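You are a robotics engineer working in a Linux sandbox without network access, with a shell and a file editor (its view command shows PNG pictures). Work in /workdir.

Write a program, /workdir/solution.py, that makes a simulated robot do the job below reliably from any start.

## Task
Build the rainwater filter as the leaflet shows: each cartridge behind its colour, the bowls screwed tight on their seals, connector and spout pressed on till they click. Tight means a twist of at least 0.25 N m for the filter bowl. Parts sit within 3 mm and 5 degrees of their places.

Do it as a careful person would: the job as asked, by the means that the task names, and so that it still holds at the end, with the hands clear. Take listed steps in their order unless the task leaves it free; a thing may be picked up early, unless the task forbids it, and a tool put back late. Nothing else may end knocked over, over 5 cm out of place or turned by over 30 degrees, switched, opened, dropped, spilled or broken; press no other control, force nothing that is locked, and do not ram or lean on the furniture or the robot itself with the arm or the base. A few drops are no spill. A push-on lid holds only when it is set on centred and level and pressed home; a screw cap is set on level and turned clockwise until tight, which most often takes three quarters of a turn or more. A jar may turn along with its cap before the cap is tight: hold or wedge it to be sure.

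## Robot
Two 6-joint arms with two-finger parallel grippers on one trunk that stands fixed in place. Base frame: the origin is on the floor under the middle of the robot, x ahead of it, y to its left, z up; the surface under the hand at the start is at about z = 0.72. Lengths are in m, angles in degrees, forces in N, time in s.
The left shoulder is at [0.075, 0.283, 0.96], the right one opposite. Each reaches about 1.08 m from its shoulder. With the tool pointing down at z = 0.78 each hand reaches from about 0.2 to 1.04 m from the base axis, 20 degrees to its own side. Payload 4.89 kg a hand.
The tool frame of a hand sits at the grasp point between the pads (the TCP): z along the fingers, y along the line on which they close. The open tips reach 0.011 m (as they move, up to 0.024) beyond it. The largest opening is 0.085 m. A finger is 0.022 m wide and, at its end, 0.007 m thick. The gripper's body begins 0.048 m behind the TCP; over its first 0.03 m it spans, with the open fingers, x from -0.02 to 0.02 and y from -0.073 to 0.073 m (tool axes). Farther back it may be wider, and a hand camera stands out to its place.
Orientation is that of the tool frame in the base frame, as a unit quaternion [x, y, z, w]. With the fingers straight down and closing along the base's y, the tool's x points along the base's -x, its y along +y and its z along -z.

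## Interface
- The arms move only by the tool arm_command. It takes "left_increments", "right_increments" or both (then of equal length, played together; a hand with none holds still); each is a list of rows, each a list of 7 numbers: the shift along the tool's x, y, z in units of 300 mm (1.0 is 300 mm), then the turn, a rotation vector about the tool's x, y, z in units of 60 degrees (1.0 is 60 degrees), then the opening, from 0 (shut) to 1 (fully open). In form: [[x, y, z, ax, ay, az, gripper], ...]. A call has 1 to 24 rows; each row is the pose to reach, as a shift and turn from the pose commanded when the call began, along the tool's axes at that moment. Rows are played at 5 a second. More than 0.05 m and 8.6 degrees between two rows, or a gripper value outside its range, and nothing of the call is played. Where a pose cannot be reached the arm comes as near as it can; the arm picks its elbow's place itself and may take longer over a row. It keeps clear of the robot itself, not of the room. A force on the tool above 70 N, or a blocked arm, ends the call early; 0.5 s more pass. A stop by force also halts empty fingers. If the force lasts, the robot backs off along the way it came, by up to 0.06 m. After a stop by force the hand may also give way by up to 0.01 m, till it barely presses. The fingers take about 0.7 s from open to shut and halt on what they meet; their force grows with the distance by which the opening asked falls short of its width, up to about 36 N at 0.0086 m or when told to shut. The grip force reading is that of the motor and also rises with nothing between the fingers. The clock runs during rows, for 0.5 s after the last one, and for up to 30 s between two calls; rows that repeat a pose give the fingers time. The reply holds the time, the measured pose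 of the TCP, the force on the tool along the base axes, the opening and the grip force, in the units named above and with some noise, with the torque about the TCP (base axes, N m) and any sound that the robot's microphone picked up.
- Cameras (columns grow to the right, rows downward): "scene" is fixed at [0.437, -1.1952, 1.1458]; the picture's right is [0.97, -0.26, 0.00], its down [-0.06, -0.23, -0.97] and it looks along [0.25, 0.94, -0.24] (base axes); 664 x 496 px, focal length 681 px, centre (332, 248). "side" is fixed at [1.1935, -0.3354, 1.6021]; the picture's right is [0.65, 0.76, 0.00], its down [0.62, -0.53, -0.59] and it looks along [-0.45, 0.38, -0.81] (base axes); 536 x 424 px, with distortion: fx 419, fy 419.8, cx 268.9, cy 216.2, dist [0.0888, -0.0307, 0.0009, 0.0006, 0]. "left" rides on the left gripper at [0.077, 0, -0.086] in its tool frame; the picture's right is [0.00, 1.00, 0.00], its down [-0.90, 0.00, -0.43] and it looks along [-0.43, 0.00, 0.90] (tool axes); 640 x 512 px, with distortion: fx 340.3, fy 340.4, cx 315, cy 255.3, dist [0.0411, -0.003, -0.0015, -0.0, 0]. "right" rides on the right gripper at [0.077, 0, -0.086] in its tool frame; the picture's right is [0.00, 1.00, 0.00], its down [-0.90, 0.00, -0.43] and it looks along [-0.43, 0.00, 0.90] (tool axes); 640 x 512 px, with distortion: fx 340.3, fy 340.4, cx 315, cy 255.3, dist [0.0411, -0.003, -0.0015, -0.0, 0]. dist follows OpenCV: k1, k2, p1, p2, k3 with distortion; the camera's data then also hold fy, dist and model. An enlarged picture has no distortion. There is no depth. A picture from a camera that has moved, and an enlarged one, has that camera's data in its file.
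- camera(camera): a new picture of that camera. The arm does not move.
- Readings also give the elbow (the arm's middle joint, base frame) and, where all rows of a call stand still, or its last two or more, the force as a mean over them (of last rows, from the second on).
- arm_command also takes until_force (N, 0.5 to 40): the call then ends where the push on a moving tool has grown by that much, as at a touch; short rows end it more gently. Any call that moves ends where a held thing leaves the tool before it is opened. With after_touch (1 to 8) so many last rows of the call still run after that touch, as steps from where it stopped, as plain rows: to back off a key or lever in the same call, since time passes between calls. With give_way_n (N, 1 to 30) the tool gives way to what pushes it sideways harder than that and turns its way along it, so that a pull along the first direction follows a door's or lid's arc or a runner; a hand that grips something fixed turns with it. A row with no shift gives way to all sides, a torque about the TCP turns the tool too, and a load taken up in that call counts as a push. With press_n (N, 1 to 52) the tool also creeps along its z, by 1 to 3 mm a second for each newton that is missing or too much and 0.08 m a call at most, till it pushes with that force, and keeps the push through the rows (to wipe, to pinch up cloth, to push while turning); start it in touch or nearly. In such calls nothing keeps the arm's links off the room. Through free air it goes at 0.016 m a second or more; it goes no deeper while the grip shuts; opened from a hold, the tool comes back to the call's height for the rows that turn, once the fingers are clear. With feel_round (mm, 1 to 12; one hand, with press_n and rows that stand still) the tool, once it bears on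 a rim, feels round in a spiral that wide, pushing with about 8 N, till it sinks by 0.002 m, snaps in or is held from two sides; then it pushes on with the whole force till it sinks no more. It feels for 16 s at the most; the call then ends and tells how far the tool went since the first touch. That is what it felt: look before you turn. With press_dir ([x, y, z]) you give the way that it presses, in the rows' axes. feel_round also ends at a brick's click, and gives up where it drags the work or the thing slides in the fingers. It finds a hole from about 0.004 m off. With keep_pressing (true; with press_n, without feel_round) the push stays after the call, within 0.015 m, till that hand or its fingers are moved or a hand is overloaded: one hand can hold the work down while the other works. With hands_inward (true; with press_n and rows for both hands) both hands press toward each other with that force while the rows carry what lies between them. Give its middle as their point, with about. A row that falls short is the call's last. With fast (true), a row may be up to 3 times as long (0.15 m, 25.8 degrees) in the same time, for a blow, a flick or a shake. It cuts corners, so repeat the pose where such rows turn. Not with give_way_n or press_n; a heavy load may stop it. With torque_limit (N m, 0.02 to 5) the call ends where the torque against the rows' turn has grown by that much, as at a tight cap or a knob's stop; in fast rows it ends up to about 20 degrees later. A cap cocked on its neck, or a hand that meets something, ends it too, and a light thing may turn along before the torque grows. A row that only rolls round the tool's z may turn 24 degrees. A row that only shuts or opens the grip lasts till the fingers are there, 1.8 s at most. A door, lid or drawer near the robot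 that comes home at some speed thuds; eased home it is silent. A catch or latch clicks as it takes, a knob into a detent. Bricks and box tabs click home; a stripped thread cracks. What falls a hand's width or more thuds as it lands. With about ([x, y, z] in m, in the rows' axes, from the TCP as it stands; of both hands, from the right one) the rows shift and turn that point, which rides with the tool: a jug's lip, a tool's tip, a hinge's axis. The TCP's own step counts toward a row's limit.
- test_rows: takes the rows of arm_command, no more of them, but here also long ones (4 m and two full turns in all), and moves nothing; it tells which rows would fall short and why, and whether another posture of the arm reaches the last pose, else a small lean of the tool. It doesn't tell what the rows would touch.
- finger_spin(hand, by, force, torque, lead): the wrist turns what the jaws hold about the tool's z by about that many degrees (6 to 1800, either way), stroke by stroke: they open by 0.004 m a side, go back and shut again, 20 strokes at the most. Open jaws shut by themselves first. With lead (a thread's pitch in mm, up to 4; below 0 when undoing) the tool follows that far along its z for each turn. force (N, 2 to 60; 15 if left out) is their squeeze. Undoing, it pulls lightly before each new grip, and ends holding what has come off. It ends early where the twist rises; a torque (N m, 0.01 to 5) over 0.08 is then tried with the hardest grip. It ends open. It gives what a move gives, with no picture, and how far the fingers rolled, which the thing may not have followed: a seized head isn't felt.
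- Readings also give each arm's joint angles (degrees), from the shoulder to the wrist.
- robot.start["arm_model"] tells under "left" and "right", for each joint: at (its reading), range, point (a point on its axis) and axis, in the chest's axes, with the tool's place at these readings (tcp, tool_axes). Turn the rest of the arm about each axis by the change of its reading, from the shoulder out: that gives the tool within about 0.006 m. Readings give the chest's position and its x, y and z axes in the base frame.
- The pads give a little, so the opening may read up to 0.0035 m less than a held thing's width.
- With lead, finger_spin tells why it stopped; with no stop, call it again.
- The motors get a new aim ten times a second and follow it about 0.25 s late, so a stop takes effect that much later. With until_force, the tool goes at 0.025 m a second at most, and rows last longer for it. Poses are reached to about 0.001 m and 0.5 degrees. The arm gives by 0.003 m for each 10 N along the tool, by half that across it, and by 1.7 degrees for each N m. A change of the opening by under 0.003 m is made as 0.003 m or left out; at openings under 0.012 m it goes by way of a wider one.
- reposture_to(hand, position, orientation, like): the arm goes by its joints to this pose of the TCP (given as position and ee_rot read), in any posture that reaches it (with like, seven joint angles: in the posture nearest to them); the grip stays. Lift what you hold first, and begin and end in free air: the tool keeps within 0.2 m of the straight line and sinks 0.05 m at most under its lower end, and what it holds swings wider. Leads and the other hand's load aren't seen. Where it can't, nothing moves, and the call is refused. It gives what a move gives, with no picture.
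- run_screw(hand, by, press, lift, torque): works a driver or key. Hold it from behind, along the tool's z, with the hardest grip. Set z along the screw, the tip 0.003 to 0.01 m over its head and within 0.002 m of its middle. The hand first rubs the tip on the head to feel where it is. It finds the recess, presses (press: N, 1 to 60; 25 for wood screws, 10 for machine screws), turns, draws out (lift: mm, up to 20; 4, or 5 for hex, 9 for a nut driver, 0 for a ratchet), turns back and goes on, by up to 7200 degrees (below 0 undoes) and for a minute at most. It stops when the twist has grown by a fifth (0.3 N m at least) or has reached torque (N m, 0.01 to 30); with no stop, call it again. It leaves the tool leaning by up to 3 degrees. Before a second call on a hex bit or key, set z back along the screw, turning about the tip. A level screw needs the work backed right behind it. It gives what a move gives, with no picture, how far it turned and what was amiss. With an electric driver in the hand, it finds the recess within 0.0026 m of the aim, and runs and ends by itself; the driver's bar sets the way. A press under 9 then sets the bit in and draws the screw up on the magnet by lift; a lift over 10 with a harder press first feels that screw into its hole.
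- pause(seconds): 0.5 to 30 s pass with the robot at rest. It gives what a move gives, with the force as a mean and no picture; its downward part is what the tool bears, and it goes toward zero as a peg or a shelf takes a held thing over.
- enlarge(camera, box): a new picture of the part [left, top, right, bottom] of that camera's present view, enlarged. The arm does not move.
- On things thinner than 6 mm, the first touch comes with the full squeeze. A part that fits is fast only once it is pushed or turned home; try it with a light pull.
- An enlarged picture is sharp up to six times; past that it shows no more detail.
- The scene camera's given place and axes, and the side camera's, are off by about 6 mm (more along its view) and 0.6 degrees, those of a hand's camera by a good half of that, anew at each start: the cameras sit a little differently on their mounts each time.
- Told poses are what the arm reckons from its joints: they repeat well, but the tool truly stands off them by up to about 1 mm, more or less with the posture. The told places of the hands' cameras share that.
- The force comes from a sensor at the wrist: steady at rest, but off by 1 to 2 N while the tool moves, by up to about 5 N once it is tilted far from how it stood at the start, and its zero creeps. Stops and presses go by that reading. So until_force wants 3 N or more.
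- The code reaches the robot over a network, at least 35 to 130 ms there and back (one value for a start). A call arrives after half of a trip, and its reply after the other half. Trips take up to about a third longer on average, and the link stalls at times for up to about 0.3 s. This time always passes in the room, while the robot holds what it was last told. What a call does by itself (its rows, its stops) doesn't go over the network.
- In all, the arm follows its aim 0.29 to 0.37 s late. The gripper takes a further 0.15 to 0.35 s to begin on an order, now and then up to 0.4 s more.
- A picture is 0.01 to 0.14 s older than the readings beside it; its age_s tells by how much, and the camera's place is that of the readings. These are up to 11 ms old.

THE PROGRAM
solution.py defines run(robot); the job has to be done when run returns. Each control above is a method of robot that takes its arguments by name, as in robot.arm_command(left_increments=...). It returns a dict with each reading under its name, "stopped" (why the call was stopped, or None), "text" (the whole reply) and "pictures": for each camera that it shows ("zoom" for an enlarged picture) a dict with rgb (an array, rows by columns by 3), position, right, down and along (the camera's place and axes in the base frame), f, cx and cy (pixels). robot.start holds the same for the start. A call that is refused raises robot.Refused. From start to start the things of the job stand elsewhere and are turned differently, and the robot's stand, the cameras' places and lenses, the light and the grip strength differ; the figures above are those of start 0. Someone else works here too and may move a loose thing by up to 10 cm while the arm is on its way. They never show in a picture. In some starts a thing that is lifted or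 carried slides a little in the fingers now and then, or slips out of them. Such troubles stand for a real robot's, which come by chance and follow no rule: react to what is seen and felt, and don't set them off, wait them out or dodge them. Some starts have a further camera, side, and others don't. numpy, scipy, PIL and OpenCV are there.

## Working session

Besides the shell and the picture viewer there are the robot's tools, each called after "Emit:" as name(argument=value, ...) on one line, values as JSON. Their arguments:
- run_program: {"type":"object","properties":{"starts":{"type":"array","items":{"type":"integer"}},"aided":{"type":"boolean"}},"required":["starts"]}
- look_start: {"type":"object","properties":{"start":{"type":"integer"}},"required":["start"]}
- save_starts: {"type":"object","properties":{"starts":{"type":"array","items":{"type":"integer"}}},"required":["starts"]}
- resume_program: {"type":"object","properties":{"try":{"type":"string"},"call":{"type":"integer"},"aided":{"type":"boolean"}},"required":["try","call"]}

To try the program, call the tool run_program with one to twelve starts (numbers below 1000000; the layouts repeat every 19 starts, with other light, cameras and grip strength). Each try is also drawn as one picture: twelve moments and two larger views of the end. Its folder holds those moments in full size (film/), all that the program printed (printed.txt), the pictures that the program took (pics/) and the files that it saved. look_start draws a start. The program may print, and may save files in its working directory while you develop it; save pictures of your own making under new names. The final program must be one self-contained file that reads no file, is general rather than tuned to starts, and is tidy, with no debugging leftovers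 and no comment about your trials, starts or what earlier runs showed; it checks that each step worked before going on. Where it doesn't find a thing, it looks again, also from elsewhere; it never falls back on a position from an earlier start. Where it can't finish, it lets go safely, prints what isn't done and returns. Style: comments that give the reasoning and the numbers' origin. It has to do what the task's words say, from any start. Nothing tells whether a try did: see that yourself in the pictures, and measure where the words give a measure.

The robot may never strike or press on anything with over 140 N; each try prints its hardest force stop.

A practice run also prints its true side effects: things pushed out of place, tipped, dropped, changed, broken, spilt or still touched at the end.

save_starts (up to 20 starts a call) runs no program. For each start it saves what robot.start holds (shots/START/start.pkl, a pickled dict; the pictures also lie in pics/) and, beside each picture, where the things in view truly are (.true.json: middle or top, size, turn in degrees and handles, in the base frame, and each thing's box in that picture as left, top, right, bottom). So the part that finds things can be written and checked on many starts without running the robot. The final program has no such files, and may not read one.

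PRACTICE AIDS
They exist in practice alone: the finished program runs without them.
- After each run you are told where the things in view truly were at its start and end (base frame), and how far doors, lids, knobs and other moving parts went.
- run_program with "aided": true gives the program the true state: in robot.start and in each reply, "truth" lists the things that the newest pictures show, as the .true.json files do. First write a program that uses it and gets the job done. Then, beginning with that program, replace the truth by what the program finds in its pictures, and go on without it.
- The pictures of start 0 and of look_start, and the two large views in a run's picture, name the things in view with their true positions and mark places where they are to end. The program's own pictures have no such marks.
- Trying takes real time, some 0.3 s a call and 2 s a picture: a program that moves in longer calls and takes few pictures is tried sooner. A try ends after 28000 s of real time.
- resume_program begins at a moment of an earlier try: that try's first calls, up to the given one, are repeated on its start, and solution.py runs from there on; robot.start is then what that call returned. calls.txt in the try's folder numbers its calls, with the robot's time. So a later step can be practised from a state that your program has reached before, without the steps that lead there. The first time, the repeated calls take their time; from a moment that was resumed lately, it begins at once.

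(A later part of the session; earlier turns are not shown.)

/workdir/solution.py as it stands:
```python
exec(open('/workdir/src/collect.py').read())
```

View /workdir/v/s.png

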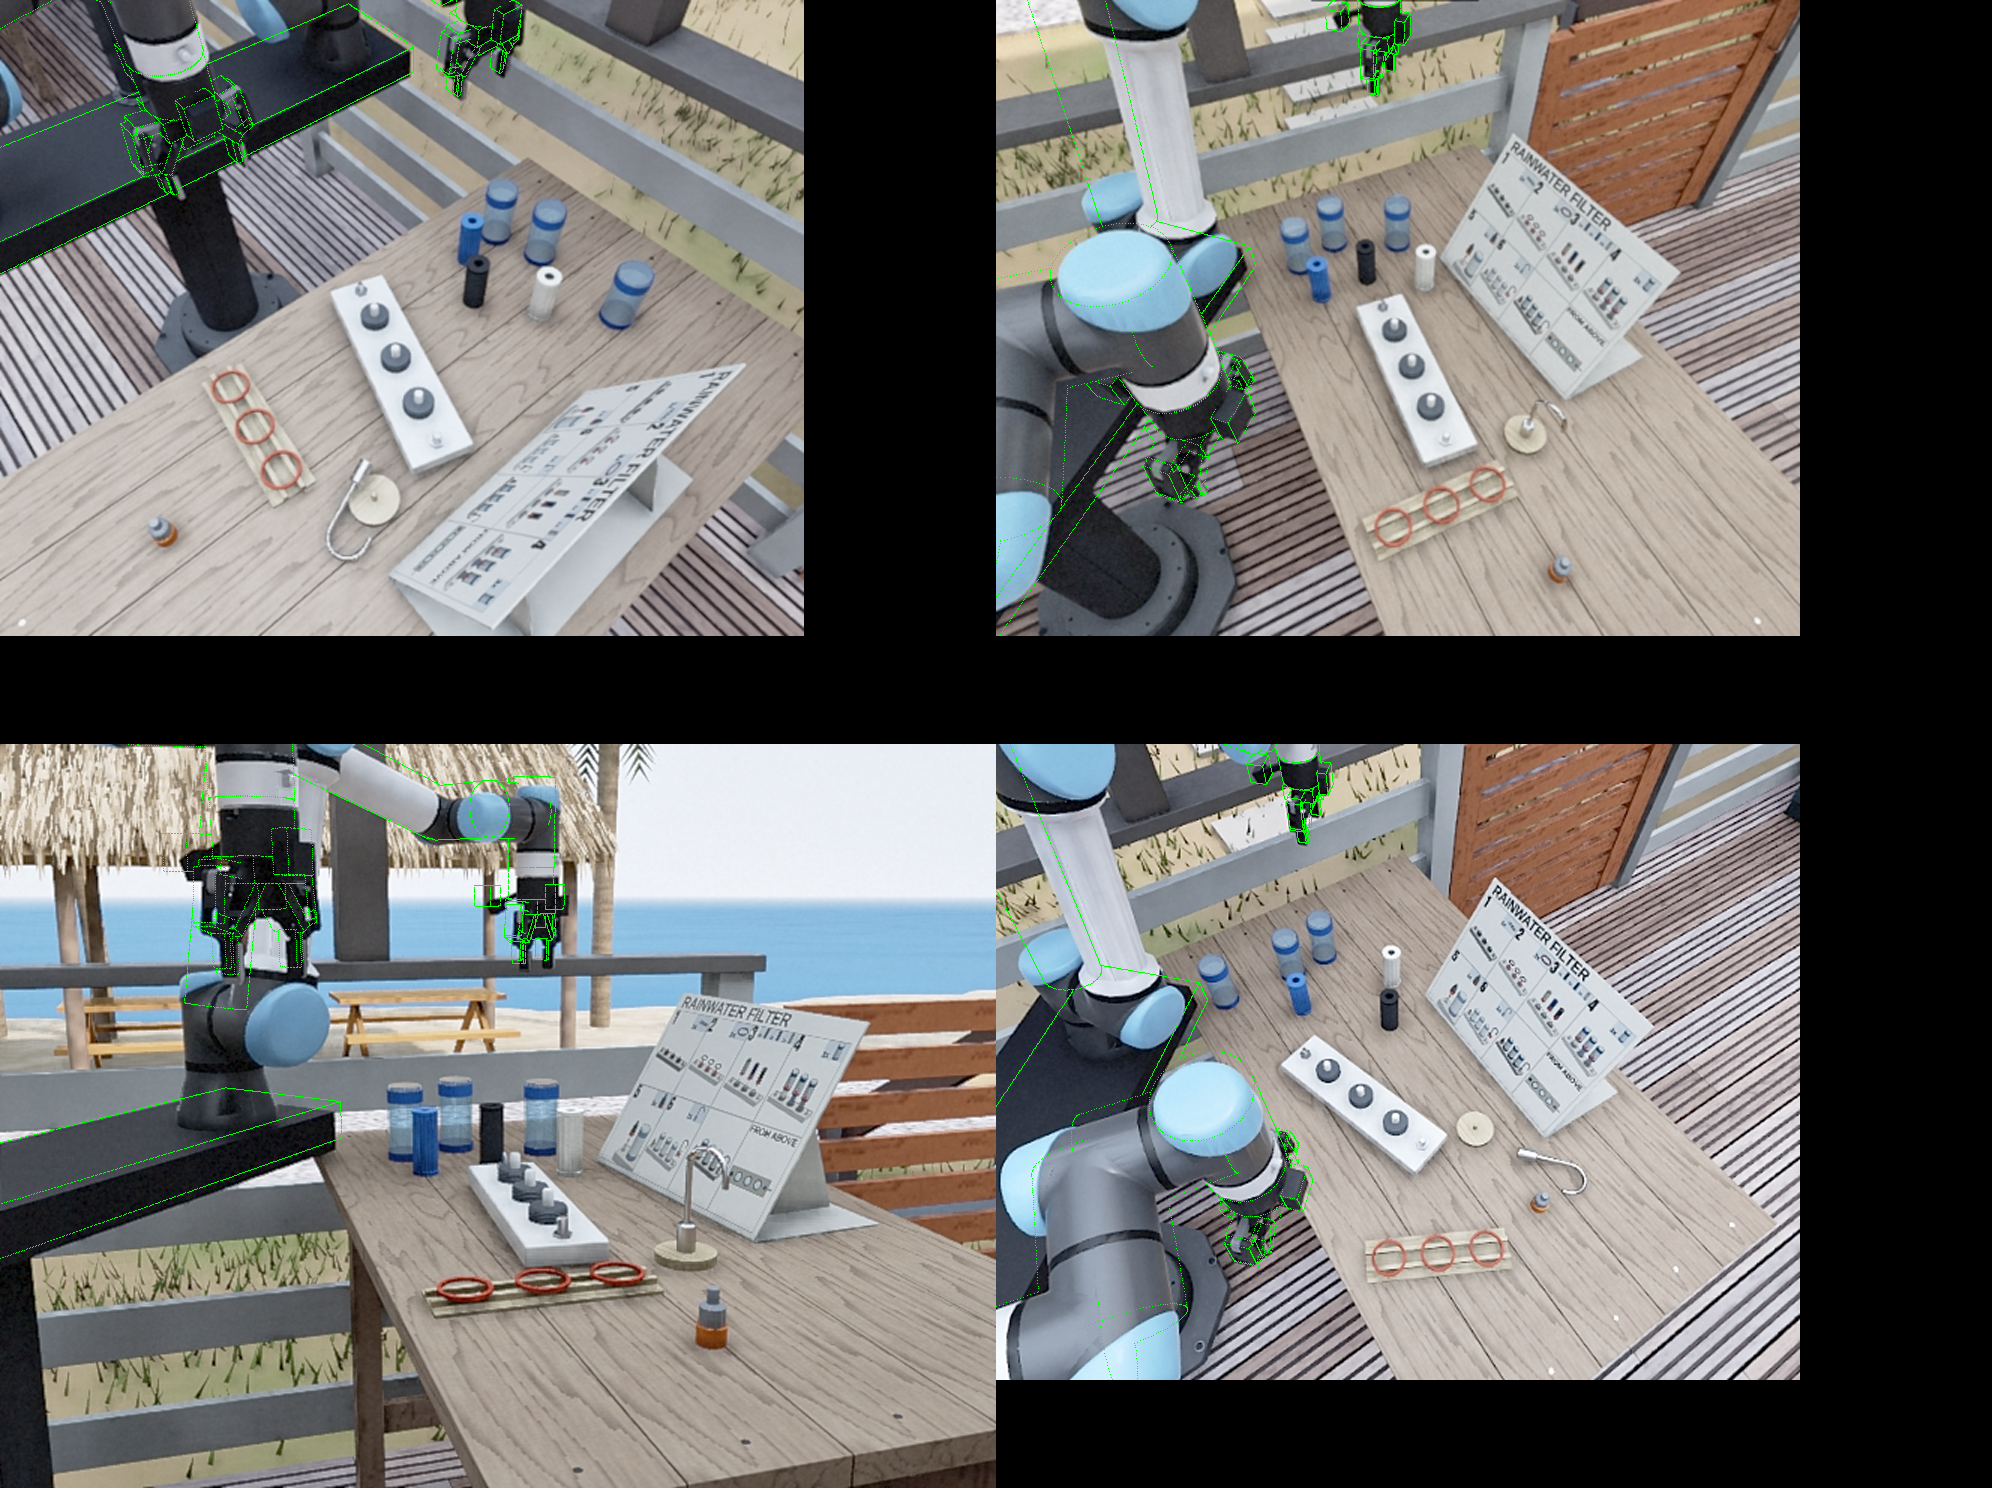

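```bash
cd /workdir; for r in 009 010; do echo == $r; cat runs/${r}_start5/solution.py | cut -c1-260; (cat runs/${r}_start5/log.txt 2>/dev/null || cat runs/${r}_start5/printed.txt) | cut -c1-330 | grep -vE "\[\]$" | head -50; done
```

```text
== 009
import sys,os; sys.path.insert(0,'/workdir/src')
from exp_lib import *
def run(robot):
    tolog()
    b=Bot(robot); h='right'
    S=things(robot,'bowl seal')
    def tr(n,cam=None):
        r=robot.camera(camera=cam or h); print('   ',[(t['centre'],t['yaw'],t['tilt']) for t in r['truth'] if n in t['name'] or t['name']=='filter base'])
    so=sys.stdout; sys.stdout=open('/dev/null','w')
    for k,s in enumerate((-0.09,0,0.09)):
        c=np.array(S[k]['centre']); R=down(7); off=-R[:,1]*0.0265
        b.move(h,pose(np.array([c[0],c[1],0.85])+off,R),g=0.016/0.085)
        b.move(h,pose(np.array([c[0],c[1],0.758])+off,R),hold=1,step=0.02)
        b.grip(h,0.0,hold=1)
        b.rel(h,[0,0,0.09],step=0.03)
        R=down(4); off=-R[:,1]*0.0265
        b.move(h,pose(basept(robot,s,0.84)+off,R))
        b.rel(h,[0,0,-0.046],hold=1,step=0.02)
        b.grip(h,0.012,hold=1); b.rel(h,[0,0,0.07])
    b.move(h,pose([0.6,-0.3,1.0],down(0)))
    sys.stdout=so
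    h='left'
    for k,(n,s) in enumerate((('white',-0.09),('blue',0),('black',0.09))):
        c=np.array(things(robot,n+' cartridge')[0]['centre']); R=down(4 if k!=2 else 60)
        b.move(h,pose([c[0],c[1],0.97],R),g=0.06/0.085)
        b.move(h,pose([c[0],c[1],0.815],R)); b.grip(h,0,hold=1); b.rel(h,[0,0,0.17]); R=down(4)
        b.move(h,pose(basept(robot,s,0.985)+[0.001*k,0,0],R))
        b.rel(h,[0,0,-0.095],hold=1)
        if k==0: tr(n)
        b.rel(h,[0,0,-0.035],step=0.003,until_force=5)
        b.move(h,b.cmd[h],hold=8,press_n=10)
        b.grip(h,0.06,hold=1); b.rel(h,[0,0,0.12]); tr(n)
    for k,s in enumerate((-0.09,0,0.09)):
        c=np.array(things(robot,'filter bowl')[k]['centre']); R=down(80)
        b.move(h,pose([c[0],c[1],0.97],R),g=0.08/0.085)
        b.move(h,pose([c[0],c[1],0.83],R)); b.grip(h,0,hold=1); b.rel(h,[0,0,0.19]); R=down(4)
        b.move(h,pose(basept(robot,s,1.02)+[0.001*k,0,0],R))
        if k==0: tr('bowl')
        b.rel(h,[0,0,-0.13],hold=1,step=0.02)
        if k==0: tr('filter bowl')
        b.rel(h,[0,0,-0.03],step=0.003,until_force=5); tr('filter bowl','scene')
        if k<2:
            for i in range(2):
                t=time.time(); b.last=robot.finger_spin(hand=h,by=1080,force=20,torque=0.4,lead=3); b.show(h,'spin %.0f'%(time.time()-t)); tr('filter bowl','scene')
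                if 'twist' in b.last['text']: break
            b.cmd[h]=b.meas(h); b.g[h]=b.last[h+'_width']/0.085
        else:
            for i in range(24):
                T=b.cmd[h]@pose([0,0,0],Rot.from_euler('z',30,degrees=True).as_matrix())
                b.move(h,T,press_n=6,torque_limit=0.45)
                if b.last['stopped']: break
                if i%4==3:
                    b.grip(h,0.07,hold=1); b.move(h,b.cmd[h]@pose([0,0,0],Rot.from_euler('z',-120,degrees=True).as_matrix()),rs=20); b.grip(h,0,hold=1)
            tr('filter bowl','scene')
        b.grip(h,0.075,hold=1); b.rel(h,[0,0,0.12])
    b.move(h,pose([0.6,0.35,1.05],down(0)))
    zoom(b,'scene',basept(robot,0,0.8),0.1)
 real 4.8 t 45.5 p [0.7828, 0.26, 0.971] F [0.0, 0.3, -0.6] T [-0.03, 0.02, 0.01] w 0.0603 g 0.1 stop None ["left joints allow a turn about the tool's z of: [180.0, -170.0]"]
 real 3.4 t 47.9 p [0.7831, 0.2589, 0.8156] F [0.0, 0.5, 0.0] T [-0.08, -0.01, 0.01] w 0.0603 g 0.2 stop None ["left joints allow a turn about the tool's z of: [180.0, -170.0]"]
 real 6.0 t 50.0 p [0.783, 0.2589, 0.8145] F [-0.1, 0.0, -0.3] T [-0.01, -0.01, 0.02] w 0.0395 g 31.2 stop None ["left joints allow a turn about the tool's z of: [180.0, -170.0]"]
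 real 4.9 t 51.8 p [0.7829, 0.2587, 0.9853] F [-0.3, -0.2, -1.3] T [0.03, -0.03, 0.02] w 0.0395 g 30.9 stop None ["left joints allow a turn about the tool's z of: [180.0, -170.0]"]
 real 6.4 t 54.3 p [0.7017, -0.0767, 0.9848] F [-0.1, 0.6, -0.7] T [-0.09, -0.01, 0.02] w 0.0395 g 31.1 stop None ["left joints allow a turn about the tool's z of: [200.0, -140.0]"]
 real 5.1 t 55.8 p [0.7017, -0.077, 0.8903] F [-0.6, 0.2, -0.5] T [-0.03, -0.07, 0.02] w 0.0395 g 30.6 stop None ["left joints allow a turn about the tool's z of: [200.0, -140.0]"]
    [([0.695, 0.013, 0.754], 94.0, 0), ([0.701, -0.077, 0.845], 88.0, 0)]
 real 7.4 t 58.9 p [0.7016, -0.0768, 0.8628] F [0.0, 0.4, 0.2] T [-0.08, -0.03, 0.0] w 0.0395 g 30.4 stop stopped in row 12 (left hand): the force on the tool changed by as much as was asked; the commanded pose now lies on the row's line, as far along as the tool got ["left joints allow a turn about the tool's z of: [200.0, -140
 real 7.7 t 61.4 p [0.7017, -0.0768, 0.8627] F [-2.4, 1.7, 11.5] T [-0.03, 0.08, -0.02] w 0.0395 g 31.2 stop None ["left joints allow a turn about the tool's z of: [200.0, -140.0]"]
 real 5.4 t 63.3 p [0.7017, -0.0768, 0.8627] F [-0.1, 0.0, -0.5] T [0.0, -0.02, 0.01] w 0.0608 g 0.0 stop None ["left joints allow a turn about the tool's z of: [200.0, -140.0]"]
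 real 1.7 t 64.6 p [0.7018, -0.0767, 0.9771] F [0.1, 0.0, -0.4] T [0.0, 0.01, 0.0] w 0.0608 g 0.0 stop None ["left joints allow a turn about the tool's z of: [200.0, -140.0]"]
    [([0.695, 0.013, 0.754], 94.0, 0), ([0.701, -0.077, 0.818], 88.0, 0)]
 real 3.9 t 67.0 p [0.5645, 0.1861, 0.9644] F [0.5, 0.2, 0.2] T [-0.03, 0.07, 0.03] w 0.0608 g 0.1 stop None ["left joints allow a turn about the tool's z of: [190.0, -160.0]"]
 real 3.1 t 68.5 p [0.5643, 0.1858, 0.8106] F [0.0, 0.4, -0.1] T [-0.09, 0.0, 0.02] w 0.0608 g 0.1 stop None ["left joints allow a turn about the tool's z of: [190.0, -160.0]"]
 real 3.5 t 70.2 p [0.5642, 0.1857, 0.8098] F [0.1, 0.4, 0.6] T [-0.06, 0.03, 0.04] w 0.04 g 31.0 stop None ["left joints allow a turn about the tool's z of: [190.0, -160.0]"]
 real 4.4 t 71.9 p [0.5642, 0.1856, 0.9802] F [0.1, 0.1, -0.1] T [-0.03, 0.02, 0.01] w 0.04 g 29.9 stop None ["left joints allow a turn about the tool's z of: [190.0, -160.0]"]
 real 4.8 t 73.8 p [0.6963, 0.0124, 0.9791] F [-0.1, 0.1, -0.5] T [-0.03, -0.02, 0.02] w 0.04 g 30.8 stop None ["left joints allow a turn about the tool's z of: [200.0, -140.0]"]
 real 4.8 t 75.3 p [0.6956, 0.0126, 0.884] F [-0.6, 0.5, -0.8] T [-0.08, -0.08, 0.03] w 0.04 g 30.9 stop None ["left joints allow a turn about the tool's z of: [200.0, -140.0]"]
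 real 9.0 t 78.3 p [0.695, 0.0129, 0.858] F [-0.1, 0.2, 0.5] T [-0.03, -0.01, 0.02] w 0.04 g 30.7 stop stopped in row 12 (left hand): the force on the tool changed by as much as was asked; the commanded pose now lies on the row's line, as far along as the tool got ["left joints allow a turn about the tool's z of: [200.0, -140.0]
 real 8.3 t 80.8 p [0.695, 0.0128, 0.858] F [-2.6, 1.4, 10.3] T [0.02, 0.04, 0.03] w 0.04 g 31.1 stop None ["left joints allow a turn about the tool's z of: [200.0, -140.0]"]
 real 6.5 t 82.9 p [0.695, 0.0128, 0.858] F [-0.4, -0.1, -0.3] T [0.0, -0.04, 0.01] w 0.0601 g 0.1 stop None ["left joints allow a turn about the tool's z of: [200.0, -140.0]"]
 real 2.8 t 84.4 p [0.6957, 0.0125, 0.9728] F [0.1, 0.2, -0.1] T [-0.03, 0.03, 0.01] w 0.0601 g 0.1 stop None ["left joints allow a turn about the tool's z of: [200.0, -140.0]"]
    [([0.695, 0.013, 0.754], 94.0, 0), ([0.695, 0.013, 0.818], -54.0, 0)]
 real 3.4 t 86.6 p [0.6802, 0.2784, 0.9652] F [-0.2, 0.2, 0.1] T [0.01, -0.02, 0.02] w 0.0601 g 0.0 stop None ["left joints allow a turn about the tool's z of: [230.0, -110.0]"]
 real 3.4 t 88.1 p [0.6798, 0.2783, 0.8105] F [0.1, 0.5, 0.2] T [-0.06, 0.02, 0.02] w 0.0601 g 0.0 stop None ["left joints allow a turn about the tool's z of: [230.0, -110.0]"]
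 real 3.4 t 89.6 p [0.6798, 0.2784, 0.8105] F [-0.2, 0.9, 0.1] T [-0.11, 0.0, 0.02] w 0.0395 g 30.8 stop None ["left joints allow a turn about the tool's z of: [230.0, -110.0]"]
 real 4.6 t 91.3 p [0.6799, 0.2782, 0.9803] F [0.0, -0.1, -1.0] T [0.0, 0.0, 0.02] w 0.0395 g 30.9 stop None ["left joints allow a turn about the tool's z of: [230.0, -110.0]"]
 real 5.5 t 93.5 p [0.6921, 0.1027, 0.98] F [-0.5, -0.1, -1.1] T [-0.01, -0.05, 0.03] w 0.0395 g 30.8 stop None ["left joints allow a turn about the tool's z of: [190.0, -150.0]"]
 real 4.7 t 95.0 p [0.6912, 0.1029, 0.8857] F [0.0, 0.1, -0.5] T [-0.02, 0.0, 0.03] w 0.0395 g 30.6 stop None ["left joints allow a turn about the tool's z of: [190.0, -150.0]"]
 real 9.3 t 97.9 p [0.6906, 0.1026, 0.8591] F [-0.5, 0.7, 0.5] T [-0.11, 0.05, 0.02] w 0.0395 g 31.6 stop stopped in row 12 (left hand): the force on the tool changed by as much as was asked; the commanded pose now lies on the row's line, as far along as the tool got ["left joints allow a turn about the tool's z of: [190.0, -150
 real 8.5 t 100.4 p [0.6906, 0.1026, 0.859] F [-3.0, 1.6, 8.5] T [-0.11, 0.06, 0.03] w 0.0395 g 31.2 stop None ["left joints allow a turn about the tool's z of: [190.0, -150.0]"]
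 real 5.6 t 102.3 p [0.6905, 0.1026, 0.8591] F [0.0, 0.9, 0.4] T [-0.13, 0.01, 0.04] w 0.0608 g 0.0 stop None ["left joints allow a turn about the tool's z of: [190.0, -150.0]"]
 real 2.6 t 103.8 p [0.6906, 0.1034, 0.9746] F [0.2, 0.3, -0.1] T [-0.06, 0.06, 0.0] w 0.0608 g 0.0 stop None ["left joints allow a turn about the tool's z of: [190.0, -150.0]"]
    [([0.695, 0.013, 0.754], 94.0, 0), ([0.689, 0.103, 0.818], -124.0, 0)]
 real 3.3 t 106.7 p [0.5855, 0.3731, 0.9652] F [0.9, -0.2, 0.6] T [0.03, 0.12, 0.0] w 0.0809 g 0.1 stop None ["left joints allow a turn about the tool's z of: [240.0, -100.0]"]
 real 3.7 t 108.2 p [0.5867, 0.373, 0.8248] F [0.5, -0.2, -0.6] T [0.04, 0.09, 0.03] w 0.0809 g 0.0 stop None ["left joints allow a turn about the tool's z of: [240.0, -100.0]"]
 real 5.3 t 110.4 p [0.5865, 0.373, 0.8247] F [0.3, 0.3, -0.1] T [-0.05, 0.05, 0.03] w 0.0577 g 30.7 stop None ["left joints allow a turn about the tool's z of: [240.0, -100.0]"]
 real 4.8 t 112.1 p [0.5854, 0.3727, 1.0145] F [0.1, 0.0, -1.6] T [0.0, 0.01, 0.02] w 0.0577 g 30.5 stop None ["left joints allow a turn about the tool's z of: [240.0, -100.0]"]
 real 8.5 t 115.2 p [0.7008, -0.0765, 1.0163] F [0.2, 0.2, -0.8] T [-0.02, 0.03, 0.0] w 0.0577 g 30.9 stop None ["left joints allow a turn about the tool's z of: [200.0, -140.0]"]
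    [([0.695, 0.013, 0.754], 94.0, 0), ([0.7, -0.077, 0.752], -83.0, 0), ([0.694, 0.013, 0.752], -86.0, 0), ([0.688, 0.102, 0.752], -85.0, 0), ([0.7, -0.077, 0.971], 156.0, 0), ([0.7, 0.371, 0.78], -119.0, 0), ([0.859, 0.409, 0.78], -85.0, 0)]
 real 5.0 t 117.6 p [0.7008, -0.0765, 0.8858] F [0.0, 0.7, -0.9] T [-0.11, 0.03, 0.01] w 0.0577 g 30.6 stop None ["left joints allow a turn about the tool's z of: [200.0, -140.0]"]
    [([0.695, 0.013, 0.754], 94.0, 0), ([0.7, -0.077, 0.841], 157.0, 0), ([0.7, 0.371, 0.78], -119.0, 0), ([0.859, 0.409, 0.78], -85.0, 0)]
 real 8.1 t 120.1 p [0.7016, -0.0768, 0.8688] F [0.4, 0.4, 1.4] T [-0.1, 0.02, 0.01] w 0.0577 g 30.8 stop stopped in row 9 (left hand): the force on the tool changed by as much as was asked; the commanded pose now lies on the row's line, as far along as the tool got ["left joints allow a turn about the tool's z of: [200.0, -140.
    [([0.694, 0.013, 0.754], 94.0, 0), ([0.701, -0.077, 0.824], 156.0, 0), ([0.7, 0.371, 0.78], -119.0, 0), ([0.859, 0.409, 0.78], -85.0, 0)]
spin 220 t 186.9 p [0.7001, -0.0769, 0.8612] F [0.0, 0.1, 0.3] T [-0.03, 0.01, 0.01] w 0.072 g 0.1 stop None ['fingers rolled: 1080.0', 'strokes: 7']
    [([0.694, 0.013, 0.754], 94.0, 0), ([0.7, -0.077, 0.815], 156.0, 0), ([0.7, 0.371, 0.78], -119.0, 0), ([0.859, 0.409, 0.78], -85.0, 0)]
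spin 72 t 208.3 p [0.7004, -0.0769, 0.861] F [0.0, 0.2, -0.5] T [-0.04, 0.03, 0.03] w 0.072 g 0.1 stop the twist at the wrist rose to the torque asked for ['fingers rolled: 0.0', 'strokes: 2', 'stopped: the twist at the wrist rose to the torque asked for']
    [([0.694, 0.013, 0.754], 94.0, 0), ([0.7, -0.077, 0.815], 146.0, 0), ([0.7, 0.371, 0.78], -119.0, 0), ([0.859, 0.409, 0.78], -85.0, 0)]
 real 2.4 t 209.4 p [0.7004, -0.0769, 0.861] F [-0.2, 0.4, 0.1] T [-0.06, -0.01, 0.01] w 0.0749 g 0.0 stop None ["left joints allow a turn about the tool's z of: [200.0, -150.0]"]
 real 2.9 t 210.8 p [0.6999, -0.0766, 0.9809] F [0.7, 0.4, -0.5] T [-0.06, 0.13, 0.01] w 0.0749 g 0.2 stop None ["left joints allow a turn about the tool's z of: [200.0, -150.0]"]
== 010
import sys,os; sys.path.insert(0,'/workdir/src')
from exp_lib import *
def rz(a): return pose([0,0,0],Rot.from_euler('z',a,degrees=True).as_matrix())
def run(robot):
    tolog()
    b=Bot(robot); h='right'
    S=things(robot,'bowl seal')
    def tr(n,cam=None):
        r=robot.camera(camera=cam or h); print('   ',[(t['centre'],t['yaw'],t['tilt']) for t in r['truth'] if n in t['name'] or t['name']=='filter base'][:2])
    b.quiet=1
    c=np.array(S[0]['centre']); R=down(7); off=-R[:,1]*0.0265
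    b.move(h,pose(np.array([c[0],c[1],0.85])+off,R),g=0.016/0.085)
    b.move(h,pose(np.array([c[0],c[1],0.758])+off,R),hold=1,step=0.02)
    b.grip(h,0.0,hold=1); b.rel(h,[0,0,0.09],step=0.03)
    R=down(4); off=-R[:,1]*0.0265
    b.move(h,pose(basept(robot,0.09,0.84)+off,R)); b.rel(h,[0,0,-0.046],hold=1,step=0.02)
    b.grip(h,0.012,hold=1); b.rel(h,[0,0,0.15])
    # connector, 1.5 mm off
    c=np.array(things(robot,'hose connector')[0]['centre']); R=down(4)
    b.move(h,pose([c[0],c[1],0.95],R),g=0.6); b.move(h,pose([c[0],c[1],0.767],R),hold=1); b.quiet=0; b.grip(h,0,hold=1); b.rel(h,[0,0,0.2])
    b.move(h,pose(basept(robot,-0.158,0.95)+[0.0015,0,0],R)); b.rel(h,[0,0,-0.125],hold=2); tr('connector')
    b.rel(h,[0,0,-0.03],step=0.002,until_force=4); tr('connector')
    for f in (5,10,15,20,26):
        b.move(h,b.cmd[h],hold=7,press_n=f)
    tr('connector'); b.rel(h,[0,0,0.004],step=0.001,until_force=6,tag='pull')
    b.grip(h,0.05,hold=1); b.rel(h,[0,0,0.15],hold=2); tr('connector')
    # spout from above
    st=np.array(things(robot,'spout stand')[0]['centre']); R=down(-93)
    b.quiet=1
    b.move(h,pose([st[0],st[1],0.97],R),g=0.4); b.move(h,pose([st[0],st[1],0.83],R),hold=2); tr('spout'); b.quiet=0; b.grip(h,0,hold=1); b.rel(h,[0,0,0.12],step=0.02); tr('swivel')
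    b.move(h,pose([0.68,-0.1,0.95],down(0))); R=down(94)
    b.move(h,pose(basept(robot,0.158,0.95)+[0.001,0,0],R)); b.rel(h,[0,0,-0.07],hold=2); tr('swivel')
    b.rel(h,[0,0,-0.03],step=0.002,until_force=4); tr('swivel')
    for f in (5,10,15,20,26):
        b.move(h,b.cmd[h],hold=7,press_n=f)
    tr('swivel'); b.move(h,b.cmd[h]@rz(20),rs=2,torque_limit=0.2,tag='swivel'); tr('swivel')
    b.grip(h,0.04,hold=1); b.rel(h,[0,0,0.15],hold=2); tr('swivel')
    b.quiet=1; b.move(h,pose([0.6,-0.3,1.0],down(0)))
    h='left'
    c=np.array(things(robot,'filter bowl')[0]['centre']); R=down(80)
    b.move(h,pose([c[0],c[1],0.97],R),g=0.08/0.085)
    b.move(h,pose([c[0],c[1],0.838],R)); b.grip(h,0,hold=1); b.rel(h,[0,0,0.19]); R=down(4)
    b.move(h,pose(basept(robot,0.09,1.02),R),hold=2);  b.move(h,pose(basept(robot,0.09,0.9),R),hold=2)
    b.quiet=0
    b.rel(h,[0,0,-0.03],step=0.003,until_force=4)
    z0=b.meas(h)[2,3]; turned=0
    b.grip(h,0.068,hold=1); b.move(h,pose(basept(robot,0.09,0.9),R),hold=2)
    for i in range(5):
        q=b.last[h+'_joint angles'][6]
        # left wrist: joint 7 falls as the tool rolls clockwise
        b.move(h,b.cmd[h]@rz(-(165-q)/2),rs=24); b.move(h,b.cmd[h]@rz(-(165-q)/2),rs=24)
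        T=b.cmd[h].copy(); T[:3,3]=basept(robot,0.09,z0-turned/360*0.003); b.move(h,T,hold=2)
        b.grip(h,0,hold=1); q=b.last[h+'_joint angles'][6]
        A=330 if turned<900 else 160; rs=24 if turned<900 else 4
        n=min(24,int(np.ceil(A/rs))); A=min(A,n*rs)
        rows=[[0,0,0.003*A*k/n/360/0.3,0,0,A*k/n/60,0] for k in range(1,n+1)]
        t=time.time(); b.last=robot.arm_command(left_increments=rows,torque_limit=0.2); b.show(h,'stroke r%.0f'%(time.time()-t)); b.cmd[h]=b.meas(h)
        turned+=q-b.last[h+'_joint angles'][6]; print('turned',turned)
        if b.last['stopped']: break
        b.grip(h,0.068,hold=1)
    for i in range(7):
        b.last=robot.arm_command(left_increments=[[0,0,0,0,0,1/60,0],[0,0,0,0,0,2/60,0],[0,0,0,0,0,2/60,0]]); b.show(h,'2deg')
        if abs(b.last['left_torque'][2])>0.6: break
    tr('filter bowl'); b.cmd[h]=b.meas(h); b.grip(h,0.07,hold=1); b.rel(h,[0,0,0.1],hold=2); tr('filter bowl')
    [([0.695, 0.013, 0.754], 94.0, 0), ([0.709, -0.145, 0.806], 111.0, 0)]
 r4 t 28.3 [0.7081, -0.1446, 0.8198] F [0.7, 0.1, 1.0] Tz 0.01 q7 8.1 w 0.0255 ["stopped in row 6 (right hand): TOUCH's line, as far along as t"]
    [([0.695, 0.013, 0.754], 94.0, 0), ([0.709, -0.145, 0.801], 111.0, 0)]
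    [([0.695, 0.013, 0.754], 94.0, 0), ([0.709, -0.143, 0.791], 108.0, 9)]
    [([0.695, 0.013, 0.754], 94.0, 0), ([0.709, -0.143, 0.791], 108.0, 9)]
    [([0.695, 0.013, 0.754], 94.0, 0), ([0.808, -0.149, 0.798], -93.0, 0)]
    [([0.695, 0.013, 0.754], 94.0, 0), ([0.807, -0.149, 0.919], -93.0, 0)]
    [([0.695, 0.013, 0.754], 94.0, 0), ([0.683, 0.195, 0.848], 94.0, 0)]
 r4 t 64.8 [0.6841, 0.1707, 0.868] F [-0.3, 0.2, -0.4] Tz 0.0 q7 -59.3 w 0.0081 ["stopped in row 8 (right hand): TOUCH's line, as far along as t"]
    [([0.695, 0.013, 0.754], 94.0, 0), ([0.683, 0.194, 0.837], 93.0, 1)]
 r6 t 76.4 [0.6841, 0.1707, 0.8494] F [-7.6, -5.2, 23.5] Tz 0.01 q7 -59.4 w 0.0081 ['heard: snap']
    [([0.695, 0.013, 0.754], 94.0, 0), ([0.683, 0.194, 0.821], 93.0, 1)]
swivel r5 t 78.6 [0.6839, 0.1703, 0.8485] F [-2.2, -3.0, 0.7] Tz 0.04 q7 -48.6 w 0.0081 ['stopped in row 8 (right hand): the torque grew by the amount asked; the commanded pose is now the measured one']
    [([0.695, 0.013, 0.754], 94.0, 0), ([0.683, 0.193, 0.822], 93.0, 0)]
    [([0.695, 0.013, 0.754], 94.0, 0), ([0.683, 0.193, 0.822], 93.0, 0)]
 r5 t 100.9 [0.6889, 0.1031, 0.8822] F [0.0, 0.6, 0.7] Tz 0.02 q7 20.2 w 0.0577 ["stopped in row 8 (left hand): TOUCH's line, as far along as th"]
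turned 329.9
turned 659.9
turned 990.0
stroke r17 t 154.5 [0.6882, 0.1025, 0.8737] F [1.2, 0.2, 0.0] Tz -0.22 q7 71.4 w 0.0577 ['stopped in row 24 (left hand): the torque grew by the amount asked; the commanded pose is now the measured one']
turned 1084.0
    [([0.695, 0.013, 0.754], 94.0, 0), ([0.689, 0.103, 0.815], 148.0, 0)]
    [([0.695, 0.013, 0.754], 94.0, 0), ([0.689, 0.103, 0.815], 148.0, 0)]
```

```bash
cd /workdir; sed -n '2,32p' runs/010_start5/log.txt | cut -c1-120; tail -12 runs/010_start5/log.txt | cut -c1-110; cat runs/010_start5/printed.txt | head; grep -h "left the tool" -r runs/01*/log.txt | cut -c1-400 | head -3
```

```text
 r5 t 22.7 [0.7785, -0.3653, 0.9672] F [0.4, 0.2, -0.7] Tz -0.01 q7 -10.4 w 0.0255 []
 r6 t 24.6 [0.7073, -0.1444, 0.9506] F [0.1, -0.1, -0.6] Tz 0.01 q7 8.1 w 0.0255 []
 r5 t 26.5 [0.7082, -0.1445, 0.8249] F [0.5, 0.3, 0.2] Tz 0.01 q7 8.1 w 0.0255 []
    [([0.695, 0.013, 0.754], 94.0, 0), ([0.709, -0.145, 0.806], 111.0, 0)]
 r4 t 28.3 [0.7081, -0.1446, 0.8198] F [0.7, 0.1, 1.0] Tz 0.01 q7 8.1 w 0.0255 ["stopped in row 6 (right hand): TOUCH's 
    [([0.695, 0.013, 0.754], 94.0, 0), ([0.709, -0.145, 0.801], 111.0, 0)]
 r6 t 30.7 [0.7081, -0.1446, 0.8198] F [0.4, -0.4, 3.1] Tz 0.01 q7 8.1 w 0.0255 []
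 r6 t 33.0 [0.7082, -0.1446, 0.8198] F [-1.1, -0.8, 9.4] Tz 0.03 q7 8.0 w 0.0255 []
 r6 t 35.3 [0.7086, -0.1446, 0.8196] F [-0.4, -1.6, 15.1] Tz 0.03 q7 8.0 w 0.0255 []
 r7 t 37.6 [0.7096, -0.1446, 0.819] F [2.0, -0.5, 18.4] Tz 0.01 q7 8.0 w 0.0255 []
 r6 t 39.9 [0.7081, -0.1432, 0.8092] F [-2.0, 4.0, 12.0] Tz 0.01 q7 8.0 w 0.0255 []
    [([0.695, 0.013, 0.754], 94.0, 0), ([0.709, -0.143, 0.791], 108.0, 9)]
pull r4 t 41.5 [0.708, -0.1432, 0.8091] F [0.5, 4.8, 3.1] Tz 0.02 q7 8.0 w 0.0255 []
 r4 t 43.6 [0.708, -0.1431, 0.8091] F [0.4, 0.0, 0.4] Tz 0.01 q7 8.0 w 0.0504 []
 r2 t 45.5 [0.7083, -0.1432, 0.9576] F [0.1, 0.5, -0.1] Tz -0.01 q7 8.2 w 0.0504 []
    [([0.695, 0.013, 0.754], 94.0, 0), ([0.709, -0.143, 0.791], 108.0, 9)]
    [([0.695, 0.013, 0.754], 94.0, 0), ([0.808, -0.149, 0.798], -93.0, 0)]
 r3 t 52.6 [0.8101, -0.1243, 0.8293] F [0.5, 0.1, 0.6] Tz 0.0 q7 104.9 w 0.0081 []
 r4 t 54.7 [0.8091, -0.1239, 0.9492] F [0.4, -0.4, -0.9] Tz -0.02 q7 104.9 w 0.0081 []
    [([0.695, 0.013, 0.754], 94.0, 0), ([0.807, -0.149, 0.919], -93.0, 0)]
 r6 t 57.9 [0.6791, -0.0995, 0.9498] F [0.5, 0.4, 0.1] Tz -0.01 q7 16.3 w 0.0081 []
 r6 t 61.0 [0.6841, 0.1712, 0.9487] F [0.8, 0.3, -0.5] Tz -0.01 q7 -59.2 w 0.0081 []
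 r4 t 62.5 [0.6846, 0.1712, 0.8791] F [0.0, -0.3, 0.2] Tz 0.0 q7 -59.3 w 0.0081 []
    [([0.695, 0.013, 0.754], 94.0, 0), ([0.683, 0.195, 0.848], 94.0, 0)]
 r4 t 64.8 [0.6841, 0.1707, 0.868] F [-0.3, 0.2, -0.4] Tz 0.0 q7 -59.3 w 0.0081 ["stopped in row 8 (right hand): TOUCH's
    [([0.695, 0.013, 0.754], 94.0, 0), ([0.683, 0.194, 0.837], 93.0, 1)]
 r6 t 67.2 [0.6845, 0.1704, 0.8582] F [-1.5, -0.5, 0.3] Tz 0.0 q7 -59.4 w 0.0081 []
 r6 t 69.5 [0.6843, 0.1706, 0.8534] F [-2.9, -3.5, 9.6] Tz 0.01 q7 -59.3 w 0.0081 []
 r5 t 71.8 [0.6843, 0.1706, 0.8532] F [-3.6, -3.9, 15.3] Tz 0.01 q7 -59.3 w 0.0081 []
 r5 t 74.1 [0.6844, 0.1704, 0.8529] F [-3.6, -3.1, 18.4] Tz 0.0 q7 -59.4 w 0.0081 []
 r6 t 76.4 [0.6841, 0.1707, 0.8494] F [-7.6, -5.2, 23.5] Tz 0.01 q7 -59.4 w 0.0081 ['heard: snap']
 r5 t 148.9 [0.6888, 0.1029, 0.8743] F [2.6, 3.0, 1.9] Tz -0.02 q7 165.4 w 0.0577 []
stroke r17 t 154.5 [0.6882, 0.1025, 0.8737] F [1.2, 0.2, 0.0] Tz -0.22 q7 71.4 w 0.0577 ['stopped in row 24 (l
turned 1084.0
2deg t 155.8 [0.6882, 0.1025, 0.8736] F [0.7, 0.0, 1.2] Tz 0.32 q7 70.5 w 0.0577 []
2deg t 157.2 [0.6882, 0.1026, 0.8736] F [-0.5, 0.8, 0.2] Tz 0.43 q7 68.7 w 0.0572 []
2deg t 158.5 [0.6883, 0.1027, 0.8737] F [0.1, -0.2, -0.3] Tz 0.44 q7 66.7 w 0.0572 []
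2deg t 159.8 [0.6883, 0.1027, 0.8737] F [0.3, -0.8, 0.7] Tz 0.59 q7 65.1 w 0.0572 []
2deg t 161.1 [0.6883, 0.1028, 0.8737] F [1.0, -0.3, 0.7] Tz 0.87 q7 63.3 w 0.0572 []
    [([0.695, 0.013, 0.754], 94.0, 0), ([0.689, 0.103, 0.815], 148.0, 0)]
 r2 t 162.4 [0.6883, 0.1028, 0.8737] F [0.0, 0.0, 0.5] Tz 0.03 q7 61.9 w 0.0705 []
 r2 t 164.2 [0.6881, 0.1028, 0.9739] F [0.2, 0.3, 0.4] Tz 0.01 q7 61.9 w 0.0705 []
    [([0.695, 0.013, 0.754], 94.0, 0), ([0.689, 0.103, 0.815], 148.0, 0)]
STOP stopped in row 3 (left hand): the held thing left the tool; the commanded pose is now the measured one
STOP stopped in row 5 (left hand): the held thing left the tool; the commanded pose is now the measured one
STOP stopped in row 6 (right hand): the held thing left the tool; the commanded pose is now the measured one
```

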